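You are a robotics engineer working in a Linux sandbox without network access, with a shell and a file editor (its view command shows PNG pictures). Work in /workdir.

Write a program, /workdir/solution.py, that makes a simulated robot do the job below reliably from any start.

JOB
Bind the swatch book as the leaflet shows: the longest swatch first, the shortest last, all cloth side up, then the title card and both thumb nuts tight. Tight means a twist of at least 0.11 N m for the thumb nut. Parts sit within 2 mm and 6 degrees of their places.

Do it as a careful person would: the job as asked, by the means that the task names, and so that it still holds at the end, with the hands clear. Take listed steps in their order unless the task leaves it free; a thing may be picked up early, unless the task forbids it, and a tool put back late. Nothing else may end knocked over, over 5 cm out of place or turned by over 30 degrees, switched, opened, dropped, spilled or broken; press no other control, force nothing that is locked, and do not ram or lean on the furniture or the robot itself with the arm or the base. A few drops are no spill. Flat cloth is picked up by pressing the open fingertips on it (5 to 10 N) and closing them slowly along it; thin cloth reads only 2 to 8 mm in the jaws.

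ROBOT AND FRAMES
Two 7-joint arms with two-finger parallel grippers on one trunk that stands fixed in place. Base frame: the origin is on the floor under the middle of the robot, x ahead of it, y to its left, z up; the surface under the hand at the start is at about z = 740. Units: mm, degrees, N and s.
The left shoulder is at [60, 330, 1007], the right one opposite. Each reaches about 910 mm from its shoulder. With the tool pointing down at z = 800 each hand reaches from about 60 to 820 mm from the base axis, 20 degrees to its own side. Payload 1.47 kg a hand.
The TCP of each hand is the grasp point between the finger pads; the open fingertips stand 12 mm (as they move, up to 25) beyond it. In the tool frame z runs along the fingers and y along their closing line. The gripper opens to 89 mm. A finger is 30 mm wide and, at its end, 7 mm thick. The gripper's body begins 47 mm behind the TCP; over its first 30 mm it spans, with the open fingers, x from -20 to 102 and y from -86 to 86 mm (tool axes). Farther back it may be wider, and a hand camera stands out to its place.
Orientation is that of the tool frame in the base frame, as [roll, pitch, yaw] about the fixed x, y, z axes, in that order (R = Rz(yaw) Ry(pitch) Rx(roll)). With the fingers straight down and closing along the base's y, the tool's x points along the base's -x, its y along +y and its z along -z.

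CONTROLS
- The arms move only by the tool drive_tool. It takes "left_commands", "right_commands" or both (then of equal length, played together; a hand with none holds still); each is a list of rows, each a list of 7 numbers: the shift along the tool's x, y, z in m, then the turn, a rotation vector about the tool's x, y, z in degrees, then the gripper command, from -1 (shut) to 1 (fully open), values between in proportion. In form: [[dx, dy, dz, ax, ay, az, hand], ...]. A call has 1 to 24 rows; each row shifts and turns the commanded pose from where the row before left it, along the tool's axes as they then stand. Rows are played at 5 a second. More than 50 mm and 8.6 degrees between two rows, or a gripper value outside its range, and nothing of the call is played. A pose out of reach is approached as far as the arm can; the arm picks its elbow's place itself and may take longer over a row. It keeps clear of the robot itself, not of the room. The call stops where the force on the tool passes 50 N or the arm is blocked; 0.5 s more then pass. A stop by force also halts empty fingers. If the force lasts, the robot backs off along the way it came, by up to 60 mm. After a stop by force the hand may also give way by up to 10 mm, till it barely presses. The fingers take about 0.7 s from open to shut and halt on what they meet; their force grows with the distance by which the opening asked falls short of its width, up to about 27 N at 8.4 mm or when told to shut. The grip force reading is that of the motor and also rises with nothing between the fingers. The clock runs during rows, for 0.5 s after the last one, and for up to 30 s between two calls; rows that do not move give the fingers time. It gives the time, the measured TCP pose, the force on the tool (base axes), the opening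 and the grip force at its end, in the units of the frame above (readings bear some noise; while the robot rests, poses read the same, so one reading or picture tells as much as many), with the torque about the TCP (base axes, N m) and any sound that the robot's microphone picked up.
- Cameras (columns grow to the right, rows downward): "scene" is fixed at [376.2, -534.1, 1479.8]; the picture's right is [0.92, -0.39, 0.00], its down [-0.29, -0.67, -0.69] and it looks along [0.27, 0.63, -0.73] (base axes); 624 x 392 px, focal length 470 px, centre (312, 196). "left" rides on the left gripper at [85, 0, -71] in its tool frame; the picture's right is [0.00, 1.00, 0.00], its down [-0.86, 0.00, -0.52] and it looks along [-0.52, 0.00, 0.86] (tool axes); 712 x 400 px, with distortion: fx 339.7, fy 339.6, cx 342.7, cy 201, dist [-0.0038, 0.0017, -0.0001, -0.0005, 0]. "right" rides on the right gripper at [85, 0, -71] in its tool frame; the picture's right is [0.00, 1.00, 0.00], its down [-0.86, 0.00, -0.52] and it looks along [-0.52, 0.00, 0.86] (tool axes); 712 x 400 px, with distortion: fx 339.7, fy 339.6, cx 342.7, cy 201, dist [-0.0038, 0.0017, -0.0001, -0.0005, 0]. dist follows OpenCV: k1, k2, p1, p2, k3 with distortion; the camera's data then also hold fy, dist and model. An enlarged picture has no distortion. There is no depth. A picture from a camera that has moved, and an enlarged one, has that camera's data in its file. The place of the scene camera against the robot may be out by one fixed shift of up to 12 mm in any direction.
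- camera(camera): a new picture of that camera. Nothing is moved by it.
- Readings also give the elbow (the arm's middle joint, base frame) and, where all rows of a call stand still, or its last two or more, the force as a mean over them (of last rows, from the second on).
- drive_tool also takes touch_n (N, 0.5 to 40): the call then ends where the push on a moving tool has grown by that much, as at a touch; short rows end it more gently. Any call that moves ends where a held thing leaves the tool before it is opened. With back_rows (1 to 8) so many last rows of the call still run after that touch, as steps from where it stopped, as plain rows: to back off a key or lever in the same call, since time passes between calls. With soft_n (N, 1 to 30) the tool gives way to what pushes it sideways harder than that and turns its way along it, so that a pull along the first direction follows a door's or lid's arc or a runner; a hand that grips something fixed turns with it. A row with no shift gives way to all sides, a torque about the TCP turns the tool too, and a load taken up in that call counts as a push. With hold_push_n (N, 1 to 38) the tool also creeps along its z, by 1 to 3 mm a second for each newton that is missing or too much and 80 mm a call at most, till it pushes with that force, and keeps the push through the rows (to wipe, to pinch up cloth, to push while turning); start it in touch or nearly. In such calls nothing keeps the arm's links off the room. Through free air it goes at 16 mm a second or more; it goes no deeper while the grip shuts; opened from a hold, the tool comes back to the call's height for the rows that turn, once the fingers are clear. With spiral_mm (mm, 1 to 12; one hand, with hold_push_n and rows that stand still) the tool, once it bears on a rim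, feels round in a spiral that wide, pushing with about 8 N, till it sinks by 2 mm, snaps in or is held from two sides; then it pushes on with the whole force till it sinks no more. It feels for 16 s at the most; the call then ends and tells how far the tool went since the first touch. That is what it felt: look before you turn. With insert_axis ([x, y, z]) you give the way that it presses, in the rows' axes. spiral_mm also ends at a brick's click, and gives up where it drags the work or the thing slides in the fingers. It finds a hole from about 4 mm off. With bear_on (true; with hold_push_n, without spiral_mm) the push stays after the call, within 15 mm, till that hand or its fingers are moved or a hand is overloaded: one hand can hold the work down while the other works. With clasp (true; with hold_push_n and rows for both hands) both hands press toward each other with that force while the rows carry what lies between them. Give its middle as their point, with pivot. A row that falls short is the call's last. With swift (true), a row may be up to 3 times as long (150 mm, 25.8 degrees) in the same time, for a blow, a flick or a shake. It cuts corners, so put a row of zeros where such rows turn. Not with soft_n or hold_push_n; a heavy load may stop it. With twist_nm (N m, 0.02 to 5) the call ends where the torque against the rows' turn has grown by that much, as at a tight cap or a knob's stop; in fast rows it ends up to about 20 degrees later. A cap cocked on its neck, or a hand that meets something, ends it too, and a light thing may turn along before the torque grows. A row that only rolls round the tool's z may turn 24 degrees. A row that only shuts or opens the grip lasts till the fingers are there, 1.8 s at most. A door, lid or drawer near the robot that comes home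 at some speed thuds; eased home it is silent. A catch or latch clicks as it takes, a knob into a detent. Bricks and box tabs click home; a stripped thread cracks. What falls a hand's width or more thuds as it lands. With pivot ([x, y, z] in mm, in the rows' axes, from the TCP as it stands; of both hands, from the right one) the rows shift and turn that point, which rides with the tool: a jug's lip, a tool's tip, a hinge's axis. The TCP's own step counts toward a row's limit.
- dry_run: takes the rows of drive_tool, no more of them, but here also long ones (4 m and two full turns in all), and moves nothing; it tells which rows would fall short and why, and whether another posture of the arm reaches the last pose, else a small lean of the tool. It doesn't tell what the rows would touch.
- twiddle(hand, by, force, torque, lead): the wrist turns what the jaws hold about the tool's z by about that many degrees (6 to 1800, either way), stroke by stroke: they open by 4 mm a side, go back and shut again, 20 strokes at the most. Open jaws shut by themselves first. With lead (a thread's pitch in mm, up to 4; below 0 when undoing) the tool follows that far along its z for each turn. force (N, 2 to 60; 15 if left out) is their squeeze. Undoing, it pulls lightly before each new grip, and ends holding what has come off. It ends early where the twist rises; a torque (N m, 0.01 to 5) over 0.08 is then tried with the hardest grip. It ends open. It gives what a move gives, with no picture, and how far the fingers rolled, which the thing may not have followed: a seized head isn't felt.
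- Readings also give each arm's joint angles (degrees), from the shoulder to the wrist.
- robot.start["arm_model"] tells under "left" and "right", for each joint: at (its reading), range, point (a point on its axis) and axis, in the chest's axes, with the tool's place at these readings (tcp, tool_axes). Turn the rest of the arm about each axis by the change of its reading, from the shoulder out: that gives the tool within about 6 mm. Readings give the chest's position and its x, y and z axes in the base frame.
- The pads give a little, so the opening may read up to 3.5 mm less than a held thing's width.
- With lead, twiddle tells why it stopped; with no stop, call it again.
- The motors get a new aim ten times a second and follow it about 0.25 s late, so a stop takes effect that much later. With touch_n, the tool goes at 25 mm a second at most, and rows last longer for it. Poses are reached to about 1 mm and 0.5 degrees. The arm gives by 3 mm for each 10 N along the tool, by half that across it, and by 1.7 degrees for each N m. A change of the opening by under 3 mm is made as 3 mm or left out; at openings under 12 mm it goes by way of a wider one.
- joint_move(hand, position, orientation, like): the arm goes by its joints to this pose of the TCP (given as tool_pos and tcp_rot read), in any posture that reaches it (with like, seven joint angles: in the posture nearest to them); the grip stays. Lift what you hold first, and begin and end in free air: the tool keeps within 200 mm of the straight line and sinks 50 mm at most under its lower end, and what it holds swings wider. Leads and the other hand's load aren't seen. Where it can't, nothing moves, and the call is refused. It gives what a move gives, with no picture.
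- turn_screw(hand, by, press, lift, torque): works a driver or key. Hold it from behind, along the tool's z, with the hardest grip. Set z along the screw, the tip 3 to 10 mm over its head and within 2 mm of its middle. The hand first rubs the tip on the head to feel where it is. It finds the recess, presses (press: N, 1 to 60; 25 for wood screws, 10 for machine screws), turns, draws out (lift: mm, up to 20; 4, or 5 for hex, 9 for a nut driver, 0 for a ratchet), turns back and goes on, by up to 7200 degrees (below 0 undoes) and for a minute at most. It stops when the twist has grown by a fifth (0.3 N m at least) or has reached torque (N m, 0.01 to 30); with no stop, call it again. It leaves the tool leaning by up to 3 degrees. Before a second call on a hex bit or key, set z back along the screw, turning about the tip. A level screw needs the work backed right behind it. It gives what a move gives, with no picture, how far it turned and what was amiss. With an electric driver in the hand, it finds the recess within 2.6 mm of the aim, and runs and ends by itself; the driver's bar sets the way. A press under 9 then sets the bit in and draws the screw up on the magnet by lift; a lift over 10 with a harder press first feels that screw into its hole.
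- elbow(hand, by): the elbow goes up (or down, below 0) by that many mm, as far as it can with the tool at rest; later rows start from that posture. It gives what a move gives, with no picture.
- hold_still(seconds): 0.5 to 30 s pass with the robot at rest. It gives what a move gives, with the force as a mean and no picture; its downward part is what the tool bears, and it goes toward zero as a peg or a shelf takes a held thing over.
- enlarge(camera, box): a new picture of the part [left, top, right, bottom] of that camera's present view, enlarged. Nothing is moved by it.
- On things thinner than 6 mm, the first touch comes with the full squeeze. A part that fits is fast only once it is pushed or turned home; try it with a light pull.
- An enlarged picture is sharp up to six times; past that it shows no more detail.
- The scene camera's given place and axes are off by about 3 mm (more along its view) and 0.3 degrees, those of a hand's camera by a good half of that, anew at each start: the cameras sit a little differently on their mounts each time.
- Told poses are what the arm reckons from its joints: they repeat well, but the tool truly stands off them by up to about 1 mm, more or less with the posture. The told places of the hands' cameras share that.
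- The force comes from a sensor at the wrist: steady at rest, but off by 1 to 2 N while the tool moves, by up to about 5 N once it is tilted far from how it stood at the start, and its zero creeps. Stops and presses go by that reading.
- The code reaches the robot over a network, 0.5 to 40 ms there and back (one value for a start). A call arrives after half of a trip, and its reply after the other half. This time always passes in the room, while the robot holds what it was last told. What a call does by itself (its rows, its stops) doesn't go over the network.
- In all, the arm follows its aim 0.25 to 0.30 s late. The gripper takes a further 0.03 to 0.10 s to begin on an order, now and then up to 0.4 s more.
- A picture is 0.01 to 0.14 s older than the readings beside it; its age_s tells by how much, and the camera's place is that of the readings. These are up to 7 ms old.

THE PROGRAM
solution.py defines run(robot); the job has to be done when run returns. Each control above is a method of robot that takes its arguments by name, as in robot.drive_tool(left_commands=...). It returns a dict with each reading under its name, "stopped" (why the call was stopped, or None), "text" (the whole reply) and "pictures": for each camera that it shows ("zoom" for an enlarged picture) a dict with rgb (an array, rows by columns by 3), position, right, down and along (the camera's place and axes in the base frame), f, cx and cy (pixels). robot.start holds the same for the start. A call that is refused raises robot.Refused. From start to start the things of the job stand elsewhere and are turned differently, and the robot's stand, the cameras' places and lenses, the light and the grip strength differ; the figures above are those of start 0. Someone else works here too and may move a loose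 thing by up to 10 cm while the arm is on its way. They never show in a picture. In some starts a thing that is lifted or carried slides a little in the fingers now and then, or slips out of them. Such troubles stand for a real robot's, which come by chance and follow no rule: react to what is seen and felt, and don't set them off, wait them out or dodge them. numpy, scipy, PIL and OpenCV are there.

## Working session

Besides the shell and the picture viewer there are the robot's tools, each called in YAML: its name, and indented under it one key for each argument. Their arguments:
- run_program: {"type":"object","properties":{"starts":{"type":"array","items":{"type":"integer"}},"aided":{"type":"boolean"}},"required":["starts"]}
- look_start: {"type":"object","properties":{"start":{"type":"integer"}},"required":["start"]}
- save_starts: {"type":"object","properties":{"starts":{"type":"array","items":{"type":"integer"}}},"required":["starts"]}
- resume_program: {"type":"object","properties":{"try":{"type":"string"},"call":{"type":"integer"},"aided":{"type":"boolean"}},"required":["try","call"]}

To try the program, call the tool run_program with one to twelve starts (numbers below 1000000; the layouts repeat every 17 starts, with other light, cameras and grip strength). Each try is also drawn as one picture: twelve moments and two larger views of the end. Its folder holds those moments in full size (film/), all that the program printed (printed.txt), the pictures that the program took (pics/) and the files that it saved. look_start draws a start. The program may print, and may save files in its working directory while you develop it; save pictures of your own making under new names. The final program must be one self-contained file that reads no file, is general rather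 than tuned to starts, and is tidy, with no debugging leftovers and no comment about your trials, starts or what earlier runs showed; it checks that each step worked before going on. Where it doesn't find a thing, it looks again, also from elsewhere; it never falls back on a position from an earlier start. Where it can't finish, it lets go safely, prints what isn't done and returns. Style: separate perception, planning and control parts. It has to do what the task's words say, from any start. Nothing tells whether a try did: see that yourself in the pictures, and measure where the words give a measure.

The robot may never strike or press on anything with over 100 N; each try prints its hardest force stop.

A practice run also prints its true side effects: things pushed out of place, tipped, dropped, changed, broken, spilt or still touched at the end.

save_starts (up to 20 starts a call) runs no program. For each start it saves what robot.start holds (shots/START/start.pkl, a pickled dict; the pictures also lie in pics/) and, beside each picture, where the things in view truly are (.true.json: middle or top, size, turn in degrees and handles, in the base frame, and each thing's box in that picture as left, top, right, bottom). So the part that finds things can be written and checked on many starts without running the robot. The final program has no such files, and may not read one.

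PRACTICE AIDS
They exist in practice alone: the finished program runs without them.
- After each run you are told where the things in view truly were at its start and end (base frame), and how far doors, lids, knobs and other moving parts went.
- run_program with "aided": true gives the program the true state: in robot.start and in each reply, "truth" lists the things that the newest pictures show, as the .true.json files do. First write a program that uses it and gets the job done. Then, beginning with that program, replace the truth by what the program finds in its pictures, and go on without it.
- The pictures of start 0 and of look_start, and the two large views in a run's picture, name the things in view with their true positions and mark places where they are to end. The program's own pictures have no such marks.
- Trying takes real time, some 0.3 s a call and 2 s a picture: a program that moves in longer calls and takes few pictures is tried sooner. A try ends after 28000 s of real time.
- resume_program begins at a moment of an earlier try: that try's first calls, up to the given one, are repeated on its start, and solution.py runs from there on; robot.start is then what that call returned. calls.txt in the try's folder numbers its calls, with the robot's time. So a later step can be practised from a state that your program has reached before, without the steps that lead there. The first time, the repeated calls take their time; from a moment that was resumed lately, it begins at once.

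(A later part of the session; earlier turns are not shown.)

```bash
cd /workdir && ls -la . src dev && wc -l src/*.py && cat src/a_head.py src/b_fit.py
```

```text
.:
total 104
drwxr-xr-x  8 agent agent  4096 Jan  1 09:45 .
drwxr-xr-x 22 root  root   4096 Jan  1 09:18 ..
drwxr-xr-x  2 agent agent  4096 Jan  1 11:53 dev
drwxr-xr-x  2 agent agent  4096 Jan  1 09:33 pics
drwxr-xr-x 20 agent agent  4096 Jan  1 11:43 runs
drwxr-xr-x 19 agent agent  4096 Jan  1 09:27 shots
-rw-r--r--  1 agent agent 71973 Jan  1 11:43 solution.py
drwxr-xr-x  2 agent agent  4096 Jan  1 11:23 src
drwxr-xr-x  3 agent agent  4096 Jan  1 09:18 start0

dev:
total 120
drwxr-xr-x 2 agent agent 4096 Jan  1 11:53 .
drwxr-xr-x 8 agent agent 4096 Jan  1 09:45 ..
-rw-r--r-- 1 agent agent 2834 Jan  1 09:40 base.py
-rw-r--r-- 1 agent agent  342 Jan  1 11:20 build.py
-rw-r--r-- 1 agent agent 1403 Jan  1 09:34 e1.py
-rw-r--r-- 1 agent agent  904 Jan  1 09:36 e2.py
-rw-r--r-- 1 agent agent 1718 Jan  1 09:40 e3.py
-rw-r--r-- 1 agent agent 1220 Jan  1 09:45 e4.py
-rw-r--r-- 1 agent agent 4636 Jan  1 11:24 footer.py
-rw-r--r-- 1 agent agent 1578 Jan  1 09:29 kin.py
-rwxr-xr-x 1 agent agent  388 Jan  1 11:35 lg.sh
-rw-r--r-- 1 agent agent 1922 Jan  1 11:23 lib.py
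-rw-r--r-- 1 agent agent  805 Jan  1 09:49 mount_world.pkl
-rw-r--r-- 1 agent agent  528 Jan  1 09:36 sheet.py
-rw-r--r-- 1 agent agent  745 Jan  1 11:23 t_book.py
-rw-r--r-- 1 agent agent 2027 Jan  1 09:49 t_bundle.py
-rw-r--r-- 1 agent agent 1507 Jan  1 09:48 t_cal.py
-rw-r--r-- 1 agent agent 2304 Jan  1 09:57 t_close.py
-rw-r--r-- 1 agent agent  742 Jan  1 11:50 t_col.py
-rw-r--r-- 1 agent agent 2013 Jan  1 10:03 t_find.py
-rw-r--r-- 1 agent agent  940 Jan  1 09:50 t_fing2.py
-rw-r--r-- 1 agent agent 2079 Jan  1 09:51 t_fing3.py
-rw-r--r-- 1 agent agent  731 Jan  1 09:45 t_finger.py
-rw-r--r-- 1 agent agent 1415 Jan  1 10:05 t_len.py
-rw-r--r-- 1 agent agent 1668 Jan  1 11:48 t_nut.py
-rw-r--r-- 1 agent agent 1915 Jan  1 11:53 t_plan.py
-rw-r--r-- 1 agent agent 1253 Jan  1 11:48 t_post.py
-rw-r--r-- 1 agent agent 2042 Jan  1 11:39 x_grip.py
-rw-r--r-- 1 agent agent 1886 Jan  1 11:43 x_grip2.py

src:
total 92
drwxr-xr-x 2 agent agent  4096 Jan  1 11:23 .
drwxr-xr-x 8 agent agent  4096 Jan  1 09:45 ..
-rw-r--r-- 1 agent agent  5368 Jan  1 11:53 a_head.py
-rw-r--r-- 1 agent agent 10140 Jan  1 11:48 b_fit.py
-rw-r--r-- 1 agent agent  6212 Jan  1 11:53 c_models.py
-rw-r--r-- 1 agent agent  8078 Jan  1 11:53 d_find.py
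-rw-r--r-- 1 agent agent  7909 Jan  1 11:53 e_scene.py
-rw-r--r-- 1 agent agent 12446 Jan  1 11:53 f_plan.py
-rw-r--r-- 1 agent agent  4912 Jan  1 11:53 g_control.py
-rw-r--r-- 1 agent agent 15343 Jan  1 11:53 h_job.py
  150 src/a_head.py
  192 src/b_fit.py
  131 src/c_models.py
  141 src/d_find.py
  148 src/e_scene.py
  239 src/f_plan.py
  104 src/g_control.py
  339 src/h_job.py
 1444 total
"""Binds the swatch book: swatches from the longest to the shortest, the title card, two thumb nuts.

Parts of this file:
  dimensions   of the parts and of the gripper
  perception   finds cards, posts, nuts and the leaflet in the hand cameras' pictures
  planning     chooses the hand, the grip and the places to look from and to put things down
  control      moves the arms
  the job      the steps, each with its check and its remedy

Lengths are in mm and angles in degrees. A pose is a 4 x 4 matrix in the base frame.
"""
from dataclasses import dataclass, replace
from functools import lru_cache
from itertools import combinations, pairwise, product

import cv2
import numpy as np
from scipy import ndimage
from scipy.spatial.transform import Rotation

# ======================================================================================
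# Dimensions
# ======================================================================================

# A card's frame lies on its top face midway between the holes: x to the header's end, z up.
SWATCHES, LENGTH_STEP = 9, 16.0
CARD_WIDTH, CARD_THICKNESS = 58.0, 3.0
HEADER_END, CLOTH_START, CLOTH_THICKNESS = 14.0, -8.3, 0.4
HOLE_PLACES, HOLE_RADIUS = (-18.0, 18.0), 3.1
TITLE_LENGTH, TITLE_LINES = 52.0, ((-21.3, -15.0), (-33.0, -26.7))
BLOCK_SIZE = (8.0, 22.0, 8.0)                  # a card waits on two blocks, HEADER_END from its ends

# The book's frame lies midway between the tips of the posts, turned like the cards on them.
# Rectangles are (lowest x, lowest y, highest x, highest y); profiles are (radius, height).
POST_HEIGHT, POST_PROFILE = 38.0, ((1.5, 0.0), (2.55, -1.2), (2.55, -9.0))
BACK, BACK_THICKNESS = (-191.0, -34.0, 17.0, 34.0), 3.5
RAILS = ((-181, 34.5, 7, 44.5), (-181, -44.5, 7, -34.5), (17.5, -30, 27.5, 30), (-201.5, -30, -191.5, 30))
RAIL_HEIGHT = 5.0
BOARD, BOARD_THICKNESS = (-216.0, -430.0, 104.0, 430.0), 9.0

# The leaflet's frame lies at the middle of its foot: x up its face, z out of it.
LEAFLET_WIDTH, LEAFLET_LENGTH, LEAFLET_SLOPE = 420.0, 297.0, 63.0

# A nut's frame lies in its middle, z along its bore.
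NUT_RADIUS, NUT_HEIGHT, NUT_FACE, NUT_MOUTH = 8.5, 14.0, 7.4, 3.5
NUT_PROFILE = ((NUT_FACE, 7.0), (8.35, 6.0), (8.35, -6.0), (NUT_FACE, -7.0))

TABLE_ABOUT = 740.0
HANDS = ("left", "right")
OPEN = 88.9
FINGER_HALF_WIDTH = 15.0
CAMERA_PLACE = np.array([85.0, 0.0, -70.5])
UP = np.array([0.0, 0.0, 1.0])


def tip_reach(opening):
    """How far the fingertips stand beyond the TCP; the fingers swing on 55 mm links."""
    return np.sqrt(55.0 ** 2 - (opening / 2 - 9.0) ** 2) - 29.85


def finger_boxes(opening):
    """The fingers as boxes (low corner, high corner) in the tool frame."""
    inner, tip, half = opening / 2, tip_reach(opening), FINGER_HALF_WIDTH
    one = [((-half, inner, tip - 15), (half, inner + 7.7, tip)),
           ((-half, inner, tip - 36), (half, inner + 10, tip - 15)),
           ((-half, inner, tip - 62), (half, inner + 24, tip - 36)),
           ((-20, 0, -77), (20, inner + 42, -47))]
    return np.array(one + [((lo[0], -hi[1], lo[2]), (hi[0], -lo[1], hi[2])) for lo, hi in one], float)


BODY_BOXES = np.array([((-38, -52, -160), (38, 52, -77)), ((60, -20, -110), (108, 20, -47))], float)


# ======================================================================================
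# Poses
# ======================================================================================

def unit(v):
    return v / (np.linalg.norm(v, axis=-1, keepdims=True) + 1e-12)


def shift(x=0.0, y=0.0, z=0.0):
    pose = np.eye(4)
    pose[:3, 3] = x, y, z
    return pose


def turn(x=0.0, y=0.0, z=0.0):
    """A turn given as a rotation vector."""
    pose = np.eye(4)
    pose[:3, :3] = Rotation.from_rotvec([x, y, z], degrees=True).as_matrix()
    return pose


def level_pose(point, heading=0.0):
    return shift(*point) @ turn(z=heading)


def inverse(pose):
    return np.linalg.inv(pose)


def carry(pose, points):
    """Points given in the pose's own axes, in the axes that the pose is given in."""
    return np.asarray(points, float) @ pose[:3, :3].T + pose[:3, 3]


def raised(pose, height):
    return shift(z=height) @ pose


def heading_of(direction):
    return np.degrees(np.arctan2(direction[1], direction[0]))


def angle_between(a, b):
    return np.degrees(np.arccos(np.clip(unit(a) @ unit(b), -1, 1)))


def rotation_vector(pose):
    return Rotation.from_matrix(pose[:3, :3]).as_rotvec(degrees=True)


def swing(a, b):
    """The shortest turn that takes direction a to direction b."""
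    return turn(*unit(np.cross(a, b)) * angle_between(a, b))


def untilted(pose, upward, tolerance):
    """The pose with its z swung onto a direction, if it is within tolerance of it: a slight tilt shows poorly."""
    if angle_between(pose[:3, 2], upward) > tolerance:
        return pose
    return shift(*pose[:3, 3]) @ swing(pose[:3, 2], upward) @ shift(*-pose[:3, 3]) @ pose


def distance(a, b):
    return np.linalg.norm(a[:3, 3] - b[:3, 3])


def corners(low, high):
    return np.array(list(product(*zip(low, high))), float)


def box_of(rectangle, bottom, top):
    return corners((*rectangle[:2], bottom), (*rectangle[2:], top))


def within(points, rectangle, margin=0.0):
    low, high = np.array(rectangle[:2]) - margin, np.array(rectangle[2:]) + margin
    return ((points[..., :2] >= low) & (points[..., :2] <= high)).all(-1)
# ======================================================================================
# Perception: pictures and the fitting of edges
# ======================================================================================

class View:
    """A hand camera's picture with its geometry. Channels: red, green, blue, brassiness."""

    def __init__(self, picture, tool, camera_place, opening=None):
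        self.tool = tool
        self.eye = carry(tool, camera_place)
        self.axes = np.array([picture["right"], picture["down"], picture["along"]], float)
        self.focal = np.array([picture["f"], picture.get("fy", picture["f"])], float)
        self.centre = np.array([picture["cx"], picture["cy"]], float)
        self.distortion = np.array(picture.get("dist", np.zeros(5)), float)
        rgb = cv2.GaussianBlur(np.asarray(picture["rgb"], np.float32), (0, 0), 0.6)
        red, green, blue = np.moveaxis(rgb, -1, 0)
        self.image = np.dstack([rgb, (np.minimum(red, 1.3 * green) - blue) / (red + blue + 12)])
        self.free = np.zeros(red.shape, np.uint8)
        self.free[2:-2, 2:-2] = 1
        if opening is not None:
            for low, high in finger_boxes(opening):
                self.paint(self.free, carry(tool, corners(low - 0.5, high + 0.5)), 0)

    def scale(self, point):
        """Pixels per mm at a point."""
        return self.focal[0] / max((point - self.eye) @ self.axes[2], 1.0)

    def project(self, points):
        local = (points - self.eye) @ self.axes.T
        flat = np.clip(local[..., :2] / np.maximum(local[..., 2:], 1.0), -3, 3)
        x, y = flat[..., 0], flat[..., 1]
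        k1, k2, p1, p2, k3 = self.distortion
        r2 = x * x + y * y
        radial = 1 + r2 * (k1 + r2 * (k2 + r2 * k3))
        bent = np.stack([x * radial + 2 * p1 * x * y + p2 * (r2 + 2 * x * x),
                         y * radial + p1 * (r2 + 2 * y * y) + 2 * p2 * x * y], -1)
        return bent * self.focal + self.centre

    def at_height(self, point, z):
        """Where the line of sight through a point passes the height z."""
        return self.eye + (point - self.eye) * (z - self.eye[2]) / (point[2] - self.eye[2])

    def paint(self, mask, points, value):
        outline = cv2.convexHull(np.round(self.project(points)).astype(np.int32))
        cv2.fillConvexPoly(mask, outline, value)

    def sample(self, pixels):
        """The channels at a table of pixels, and which of them the gripper leaves in sight."""
        pixels = np.ascontiguousarray(pixels, np.float32)
        values = cv2.remap(self.image, pixels, None, cv2.INTER_LINEAR, borderMode=cv2.BORDER_REPLICATE)
        return values, cv2.remap(self.free, pixels, None, cv2.INTER_NEAREST) > 0

    def shows(self, points):
        return self.sample(self.project(np.reshape(points, (1, -1, 3))))[1].all()

    def flatten(self, plane, xs, ys):
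        """The picture as it lies in a pose's xy plane: rows along xs, columns along ys."""
        grid = np.stack(np.broadcast_arrays(xs[:, None], ys[None, :], 0.0), -1)
        return self.sample(self.project(carry(plane, grid)))


@dataclass
class Edge:
    """A run of points on a thing's edge, with the thing on its left as the camera sees it."""
    points: np.ndarray
    cue: str               # the thing is "lighter", "darker" or more "brass", or just another "colour"
    wall: float = 0.0      # the depth of the side face under the edge, which blurs it where it shows
    weight: float = 1.0


@dataclass
class Fit:
    pose: np.ndarray
    support: float         # the share of the model's edges that the picture bears out


def straight(a, b, z=0.0, step=1.5):
    count = max(4, int(np.hypot(b[0] - a[0], b[1] - a[1]) / step))
    return np.linspace((*a, z), (*b, z), count)


def sides(rectangle, z=0.0, step=1.5, corner=2.0):
    """A rectangle's sides without its corners: at the highest x, the highest y, the lowest x, the lowest y."""
    x0, y0, x1, y1 = rectangle
    return [straight((x1, y0 + corner), (x1, y1 - corner), z, step),
            straight((x1 - corner, y1), (x0 + corner, y1), z, step),
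            straight((x0, y1 - corner), (x0, y0 + corner), z, step),
            straight((x0 + corner, y0), (x1 - corner, y0), z, step)]


def ring(radius, z=0.0, y=0.0, count=24):
    angles = np.arange(count) * 2 * np.pi / count
    return np.stack([radius * np.cos(angles), y + radius * np.sin(angles), np.full(count, z)], -1)


def silhouette(view, pose, profile, y=0.0, count=48):
    """The outline of a convex turned part, as points on it, from its lowest point on."""
    points = np.vstack([ring(radius, z, y, 48) for radius, z in profile])
    pixels = view.project(carry(pose, points))
    order = cv2.convexHull(pixels.astype(np.float32), clockwise=True, returnPoints=False)[:, 0]
    order = np.roll(order, -np.argmin(points[order, 2]))
    order = np.append(order, order[0])
    length = np.append(0, np.cumsum(np.linalg.norm(np.diff(pixels[order], axis=0), axis=1)))
    stations = np.linspace(0, length[-1], count, endpoint=False)
    return np.stack([np.interp(stations, length, points[order, axis]) for axis in range(3)], -1)


def contrast(inside, outside, level, cue):
    """How strongly the channels change from inside to outside in the way that the cue says."""
    change = inside - outside
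    if cue in ("lighter", "darker"):
        return change[..., :3].mean(-1) / (level + 12) * (1 if cue == "lighter" else -1)
    strength = np.linalg.norm(change[..., :3], axis=-1) / np.sqrt(3) / (level + 12)
    return strength * np.clip(change[..., 3] / 0.04, -1, 1) if cue == "brass" else strength


def outward(pixels):
    along = unit(np.gradient(pixels, axis=-2))
    return np.stack([-along[..., 1], along[..., 0]], -1)


def edge_scores(view, edges, poses, gap=1.5):
    """For each of many poses, how well the picture changes across the edges, gap pixels to either side."""
    poses = np.asarray(poses)
    scores = np.zeros(len(poses))
    for edge in edges:
        pixels = view.project(edge.points @ poses[:, :3, :3].transpose(0, 2, 1) + poses[:, None, :3, 3])
        across = gap * outward(pixels)
        (inside, seen_in), (outside, seen_out) = view.sample(pixels - across), view.sample(pixels + across)
        strength = contrast(inside, outside, (inside + outside)[..., :3].mean(-1) / 2, edge.cue)
        scores += edge.weight * (np.tanh(3 * strength) * (seen_in & seen_out)).sum(1)
    return scores


def slide_to_edges(view, edges, pose, span, depths=(0.0,)):
    """Shifts the pose by up to span across the line of sight, to where its edges show best."""
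    scale = view.scale(pose[:3, 3])
    steps = np.linspace(-span, span, 2 * int(np.clip(span * scale / 1.5, 2, 14)) + 1)
    axes = np.vstack([view.axes[:2], unit(pose[:3, 3] - view.eye)])
    poses = np.tile(pose, (len(steps) ** 2 * len(depths), 1, 1))
    poses[:, :3, 3] += np.array(list(product(steps, steps, depths))) @ axes
    return poses[np.argmax(edge_scores(view, edges, poses, max(1.5, (steps[1] - steps[0]) * scale)))]


def trace_edge(view, pose, edge, reach):
    """Seeks the edge across its expected line. For each point: the point, its normal, the pixel found,
    the edge's strength there, the width in which the side face shows, and the edge's weight."""
    pixels = view.project(carry(pose, edge.points))
    normals = outward(pixels)
    steps = np.arange(-reach - 2, reach + 3)
    profiles, seen = view.sample(pixels[:, None] + steps[None, :, None] * normals[:, None])
    profiles = ndimage.uniform_filter1d(profiles, 3, axis=0, mode="nearest")
    level = profiles[..., :3].mean(axis=(1, 2))[:, None]
    strength = contrast(profiles[:, :-2], profiles[:, 2:], level, edge.cue)
    nearness = np.exp(-0.5 * (steps[2:-2] / reach) ** 2)
    peak = np.argmax(strength[:, 1:-1] * nearness, axis=1) + 1
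    before, best, after = (strength[np.arange(len(peak)), peak + i] for i in (-1, 0, 1))
    between = 0.5 * (after - before) / np.maximum(2 * best - before - after, 1e-6)
    found = pixels + (steps[peak + 1] + np.clip(between, -1, 1))[:, None] * normals
    foot = view.project(carry(pose, edge.points - edge.wall * UP))
    face = np.maximum(((foot - pixels) * normals).sum(1), 0)
    return edge.points, normals, found, np.where(seen.all(1), best, np.nan), face, np.full(len(peak), edge.weight)


def fit_edges(view, model, start, loose, reach=2.0):
    """Moves a model from its start pose onto the picture's edges, which are at most reach away.
    loose tells how uncertain the start is, along and about its own axes."""
    pose, loose, scale = start, np.array(loose, float), view.scale(start[:3, 3])
    noise = max(0.35, 0.06 * scale)
    nudges = [shift(*0.1 * axis) for axis in np.eye(3)] + [turn(*0.1 * axis) for axis in np.eye(3)]

    def misses(trial):
        return ((found - view.project(carry(trial, points))) * normals).sum(1)

    for share in (1.0, 0.6, 0.35, 0.2):
        band = int(np.clip(share * reach * scale, 2, 40))
        traces = [trace_edge(view, pose, edge, band) for edge in model(view, pose)]
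        points, normals, found, strength, face, weight = (np.concatenate(part) for part in zip(*traces))
        seen, strength = np.isfinite(strength), np.nan_to_num(strength)
        trust = weight * np.clip(strength / 0.08, 0, 1) ** 2 / (1 + (face / (2 * noise)) ** 2)
        for spread in (0.5 * band, 0.25 * band, 0.1 * band):
            miss = misses(pose)
            slopes = np.stack([(miss - misses(pose @ nudge)) / 0.1 for nudge in nudges], -1)
            weights = trust / (1 + (miss / max(spread, noise)) ** 2) / (3 * noise) ** 2
            drift = inverse(start) @ pose
            drift = np.append(drift[:3, 3], rotation_vector(drift))
            step = np.linalg.solve(slopes.T @ (slopes * weights[:, None]) + np.diag(loose ** -2),
                                   slopes.T @ (miss * weights) - drift / loose ** 2)
            pose = pose @ shift(*step[:3]) @ turn(*step[3:])
    miss = misses(pose)
    borne_out = (strength > 0.03) & (miss > -3 * noise) & (miss < 3 * noise + face)
    return Fit(pose, weight[borne_out].sum() / max(weight[seen].sum(), 0.7 * weight.sum()))
```

```bash
cd /workdir && cat src/c_models.py src/d_find.py
```

```text
# ======================================================================================
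# Perception: the things' edges, and their poses from a guess
# ======================================================================================

@dataclass(eq=False)
class Card:
    pose: np.ndarray
    length: float = None           # unknown until its tail has been seen
    is_title: bool = False
    sharpness: float = 0.0         # how well it showed where its pose was taken; 0 once it is lost
    home: np.ndarray = None        # its pose on its blocks

    @property
    def name(self):
        return "the title card" if self.is_title else f"the {self.length:.0f} mm swatch"

    @property
    def rectangle(self):
        return HEADER_END - (self.length or TITLE_LENGTH), -CARD_WIDTH / 2, HEADER_END, CARD_WIDTH / 2

    @property
    def box(self):
        return box_of(self.rectangle, -CARD_THICKNESS, 0)

    def edges(self, view=None, pose=None):
        cue = "colour" if self.is_title else "lighter"
        tail, right, head, left = self.rectangle
        edges = [Edge(ring(HOLE_RADIUS, -CLOTH_THICKNESS, y)[::-1], cue, CARD_THICKNESS, 0.6) for y in HOLE_PLACES]
        if self.is_title:
            return edges + [Edge(side, cue, CARD_THICKNESS) for side in sides(self.rectangle, -CLOTH_THICKNESS)]
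        header = sides((CLOTH_START, right, head, left), -CLOTH_THICKNESS)
        cloth = sides((max(tail, -120), right, CLOTH_START, left), step=4)
        return (edges + [Edge(header[i], cue, CARD_THICKNESS) for i in (0, 1, 3)] + [Edge(cloth[0], "darker", 0, 2)]
                + [Edge(side, "colour", CARD_THICKNESS, 0.5) for side in cloth[1::2]])


@dataclass(eq=False)
class Nut:
    pose: np.ndarray
    sharpness: float = 0.0
    name = "a thumb nut"
    box = corners((-NUT_RADIUS, -NUT_RADIUS, -NUT_HEIGHT / 2), (NUT_RADIUS, NUT_RADIUS, NUT_HEIGHT / 2))

    @property
    def upright(self):
        return abs(self.pose[2, 2]) > 0.7

    @staticmethod
    def edges(view, pose):
        end = np.sign((view.eye - pose[:3, 3]) @ pose[:3, 2]) or 1.0
        edges = [Edge(silhouette(view, pose, NUT_PROFILE), "brass")]
        if abs(unit(view.eye - pose[:3, 3]) @ pose[:3, 2]) > 0.35:
            edges += [Edge(ring(radius, end * NUT_HEIGHT / 2), "colour", 0, 0.5) for radius in (NUT_FACE, NUT_MOUTH)]
        return edges


def post_edges(view, pose, places=HOLE_PLACES):
    edges = []
    for y in places:
        outline = silhouette(view, pose, POST_PROFILE, y)
        edges += [Edge(outline[outline[:, 2] > POST_PROFILE[-1][1] + 0.01], "brass"),
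                  Edge(ring(POST_PROFILE[0][0], y=y, count=16), "colour", 0, 0.5)]
    return edges


def rail_edges(view=None, pose=None):
    """The long sides of the wooden rails around the book's back."""
    top = RAIL_HEIGHT - BACK_THICKNESS - POST_HEIGHT
    return [Edge(side, "lighter") for rail in RAILS for side in sides(rail, top, step=4) if len(side) > 4]


def finger_edges(opening):
    inner, tip = opening / 2, tip_reach(opening)
    lines = (((-14.3, inner, tip - 16), (-14.3, inner, tip - 4)),
             ((-12, inner, tip - 1.3), (11, inner, tip - 1.3)),
             ((15, inner + 3, tip - 1.3), (15, inner + 6, tip - 1.3)),
             ((15, inner + 7.8, tip - 3), (15, inner + 7.8, tip - 13)),
             ((15, inner + 8.7, tip - 19), (15, inner + 8.7, tip - 32)))
    runs = [np.linspace(*line, 8) for line in lines]
    return [Edge(run * (1, -1, 1), "darker") for run in runs] + [Edge(run[::-1], "darker") for run in runs]


def locate_camera(picture, tool, opening):
    """Where the camera truly sits on the gripper, from the fingers' outline; None if that doesn't show."""
    view, edges = View(picture, tool, CAMERA_PLACE), finger_edges(opening)
    start = slide_to_edges(view, edges, tool, 5.0, np.arange(-5.0, 5.5))
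    fit = fit_edges(view, lambda *_: edges, start, (3, 3, 3, 0.1, 0.1, 0.1), 1.2)
    return CAMERA_PLACE - (inverse(tool) @ fit.pose)[:3, 3] if fit.support > 0.75 else None


def locate(view, model, guess, search, loose, least_support):
    """The pose of a thing that is at most search away from the guess; None if it isn't there."""
    depths = np.linspace(-1, 1, 5) * loose[2]
    start = slide_to_edges(view, model(view, guess), guess, search, depths)
    fit = fit_edges(view, model, start, loose)
    return fit.pose if fit.support >= least_support else None


def locate_nut(view, spot, search):
    """The pose of a nut that stands or lies near a spot; None if there is none."""
    postures = [np.eye(4)] + [turn(z=heading) @ turn(y=90) for heading in range(0, 180, 20)]
    fits = []
    for posture in postures:
        guess = shift(*spot) @ posture
        start = slide_to_edges(view, Nut.edges(view, guess), guess, search)
        loose = (3, 3, 1, 1, 1, 1) if posture is postures[0] else (1, 3, 3, 12, 1, 1)
        fits.append(fit_edges(view, Nut.edges, start, loose))
        if fits[0].support > 0.85:
            break
    best = max(fits, key=lambda fit: fit.support)
    return best.pose if best.support > 0.5 else None


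def measure_length(view, pose):
    """A swatch's length, or None if its tail is hidden. The cloth ends at the first sharp change across it;
    a faint change counts only where the white label lies just before it."""
    xs = np.arange(CLOTH_START - 4, -230, -1.0)
    strip, seen = view.flatten(pose, xs, np.arange(-24.0, 25.0))
    label_side, plain_side = strip[:, :21, :3].mean(1), strip[:, -21:, :3].mean(1)
    level = plain_side.mean(1) + 12
    lighter = (label_side - plain_side).mean(1) / level
    places = np.arange(24, len(xs) - 4)
    change = np.array([np.abs(plain_side[i - 3:i].mean(0) - plain_side[i + 1:i + 4].mean(0)).max() / level[i - 2]
                       for i in places])
    label = np.array([lighter[i - 10:i - 4].mean() - max(lighter[i - 22:i - 14].mean(), lighter[i - 1:i + 2].mean())
                      for i in places])
    ends = np.flatnonzero((change > 0.25) | ((change > 0.04) & (label > 0.25)))
    if not len(ends):
        return None
    end = places[ends[0] + np.argmax(change[ends[0]:ends[0] + 6])]
    return HEADER_END - xs[end] if seen[:end + 4].mean(1).min() > 0.9 else None
# ======================================================================================
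# Perception: finding things without a guess
# ======================================================================================

class TopView:
    """A view flattened onto a level plane, around the spot under the camera."""

    def __init__(self, view, z, cell):
        self.z, self.cell = z, cell
        span = min(1.3 * (view.eye[2] - z), 400)
        xs, ys = (np.arange(middle - span, middle + span, 10.0) for middle in view.eye[:2])
        rows, columns = np.nonzero(view.flatten(shift(z=z), xs, ys)[1])
        self.xs, self.ys = (np.arange(part.min() - 10, part.max() + 10, cell) for part in (xs[rows], ys[columns]))
        self.image, self.seen = view.flatten(shift(z=z), self.xs, self.ys)

    def peaks(self, score, least, apart):
        """The points where the score is highest for some way around, the best first."""
        size = 2 * int(apart / self.cell) + 1
        rows, columns = np.nonzero((score >= least) & (score == ndimage.maximum_filter(score, size)) & self.seen)
        order = np.argsort(-score[rows, columns])
        return [(np.array([self.xs[rows[i]], self.ys[columns[i]], self.z]), (rows[i], columns[i])) for i in order]

    def around(self, channel, radius):
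        """A channel's values in twelve directions around every cell."""
        return np.array([np.roll(channel, np.round(step[:2] / self.cell).astype(int), (0, 1))
                         for step in ring(radius, count=12)])

    def matches(self, ground, marks, headings, least):
        """The poses at which a pattern shows: brassy rectangles (marks) on a plain one (ground)."""
        outline = np.vstack([box_of(rectangle, 0, 0) for rectangle in (ground, *marks)])
        brass = np.where(self.seen, self.image[..., 3], 0).astype(np.float32)
        scores = []
        for heading in headings:
            turned = carry(turn(z=heading), outline)[:, :2] / self.cell
            low, high = np.floor(turned.min(0)).astype(int), np.ceil(turned.max(0)).astype(int)
            grid = np.stack(np.broadcast_arrays(*np.ogrid[low[0]:high[0] + 1, low[1]:high[1] + 1], 0), -1)
            local = carry(turn(z=-heading), grid * self.cell)
            marked = np.any([within(local, mark) for mark in marks], axis=0)
            area = (marked | within(local, ground)).astype(np.float32)
            pattern = area * (marked - marked.sum() / area.sum())
            likeness, total, energy = (cv2.filter2D(image, -1, kernel.astype(np.float32), anchor=(-low[1], -low[0]))
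                                       for image, kernel in ((brass, pattern), (brass, area), (brass ** 2, area)))
            spread = energy - total ** 2 / area.sum() + area.sum() * 0.02 ** 2
            scores.append(likeness / np.sqrt(spread * (pattern ** 2).sum()))
        best = np.argmax(scores, axis=0)
        return [level_pose(point, headings[best[cell]]) for point, cell in self.peaks(np.max(scores, 0), least, 40)]


def find_swatches(view, z):
    """Swatches show as two dark holes in a white header. Most lie level, at about the height z."""
    top = TopView(view, z, 1.0)
    white = ndimage.gaussian_filter(top.image[..., :3].min(-1), 1.0)
    rim = top.around(white, 5.0).min(0)
    holes = [point for point, _ in top.peaks((rim - white) / (rim + 25), 0.12, 5)[:80]]
    edges, cards = Card(None).edges(), []
    for a, b in combinations(holes, 2):
        if not 0.5 < np.linalg.norm(a - b) / np.ptp(HOLE_PLACES) < 1.3:
            continue
        best = Fit(None, 0.72)
        for rolls, pitches, loose in (((0,), (0,), 3), (range(-56, 57, 8), range(-30, 31, 10), 8)):
            poses = [pose for pair, roll, pitch in product(((a, b), (b, a)), rolls, pitches)
                     for pose in [pose_by_holes(view, *pair, roll) @ turn(y=pitch)] if -22 < pose[2, 3] - z < 45]
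            if poses and best.support < 0.92:
                start = poses[np.argmax(edge_scores(view, edges, poses))]
                fit = fit_edges(view, lambda *_: edges, start, (5, 5, 5, loose, loose, 5))
                best = fit if fit.support > best.support + 0.05 * (best.pose is not None) else best
        if best.pose is not None:
            cards.append(Card(best.pose, measure_length(view, best.pose), False, sharpness(view, best)))
    return cards


def pose_by_holes(view, left, right, roll):
    """The pose of a card whose holes lie on the lines of sight through two points, the left one raised by roll."""
    rays = np.array([left, right]) - view.eye
    rays /= -rays[:, 2:]
    spacing, roll = np.ptp(HOLE_PLACES), np.radians(roll)
    apart, offset = rays[0] - rays[1], -spacing * np.sin(roll) * rays.mean(0)
    depth = np.roots([apart @ apart, 2 * apart @ offset, offset @ offset - spacing ** 2]).real.max()
    across = depth * apart + offset
    middle = view.eye + depth * rays.mean(0) - spacing * np.sin(roll) * apart / 4
    return level_pose(middle, heading_of(across) - 90) @ turn(x=np.degrees(roll))


def find_title(view, z):
    """The title card shows as two lines of gold on black."""
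    title = Card(None, TITLE_LENGTH, True)
    lines = [(low, -21, high, 21) for low, high in TITLE_LINES]
    for guess in TopView(view, z, 2.0).matches(title.rectangle, lines, np.arange(0, 360, 10), 0.6)[:3]:
        blank = view.flatten(guess, np.arange(-11.0, 11.0), np.arange(-11.0, 11.0))[0][..., :3].mean((0, 1))
        text = view.flatten(guess, np.arange(*TITLE_LINES[0]), np.arange(-18.0, 18.0))[0][..., 0].mean()
        if text > 1.15 * blank.max() and blank.min() > 0.55 * blank.max():
            start = slide_to_edges(view, title.edges(), guess, 3)
            fit = fit_edges(view, title.edges, start, (4, 4, 6, 6, 6, 6))
            if fit.support > 0.6:
                return [Card(fit.pose, TITLE_LENGTH, True, sharpness(view, fit))]
    return []


def sharpness(view, fit):
    """Near things that are seen from straight above, and wholly, are placed best."""
    sight = view.eye - fit.pose[:3, 3]
    return fit.support ** 2 * sight[2] / (sight @ sight)


def find_nuts(view, z, relief):
    """Nuts show as small round spots of brass. Their poses are rough, and taken to be upright."""
    top = TopView(view, z, 1.5)
    brass = ndimage.gaussian_filter(top.image[..., 3], 2.0)
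    surroundings = np.sort(top.around(brass, 17), axis=0)[8]
    nuts = []
    for point, _ in top.peaks(brass - np.maximum(surroundings, 0), 0.27, 12)[:12]:
        guess = shift(*relief.resting(view, point, NUT_HEIGHT / 2))
        start = slide_to_edges(view, Nut.edges(view, guess), guess, 6)
        fit = fit_edges(view, Nut.edges, start, (3, 3, 1, 1, 1, 1))
        if fit.support > 0.45:
            nuts.append(Nut(level_pose(view.at_height(fit.pose[:3, 3], guess[2, 3])), sharpness(view, fit)))
    return nuts


def find_book(view, table):
    """The book shows as a dark blue back between wooden rails."""
    board = table + BOARD_THICKNESS
    for guess in TopView(view, board + RAIL_HEIGHT, 3.0).matches(BACK, RAILS, np.arange(-45, 46, 3), 0.45)[:3]:
        guess[2, 3] = board + BACK_THICKNESS + POST_HEIGHT
        pose = locate(view, rail_edges, guess, 5, (5, 5, 0.2, 0.1, 0.1, 3), 0.75)
        if pose is not None:
            return pose
    return None


def find_leaflet(views, book, table):
    """The leaflet leans back from just behind the board: first its foot is sought, then its sides."""
    def best(runs, poses):
        edges = [Edge(run, "lighter") for run in runs]
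        return poses[np.argmax(sum(edge_scores(view, edges, poses, 2.5) for view in views))]

    _, left, foot, right = sides((0, -LEAFLET_WIDTH / 2, 130, LEAFLET_WIDTH / 2), step=6)
    behind = level_pose((*book[:2, 3], table), heading_of(book[:3, 0])) @ shift(x=BOARD[2])
    pose = best([foot[np.abs(foot[:, 1]) < 120]], [behind @ shift(x) @ turn(z=heading) @ turn(y=-LEAFLET_SLOPE)
                                                   for x in range(6, 40, 2) for heading in range(-6, 7)])
    return best([left, right], [pose @ shift(y=y) for y in range(-200, 200, 2)])
```

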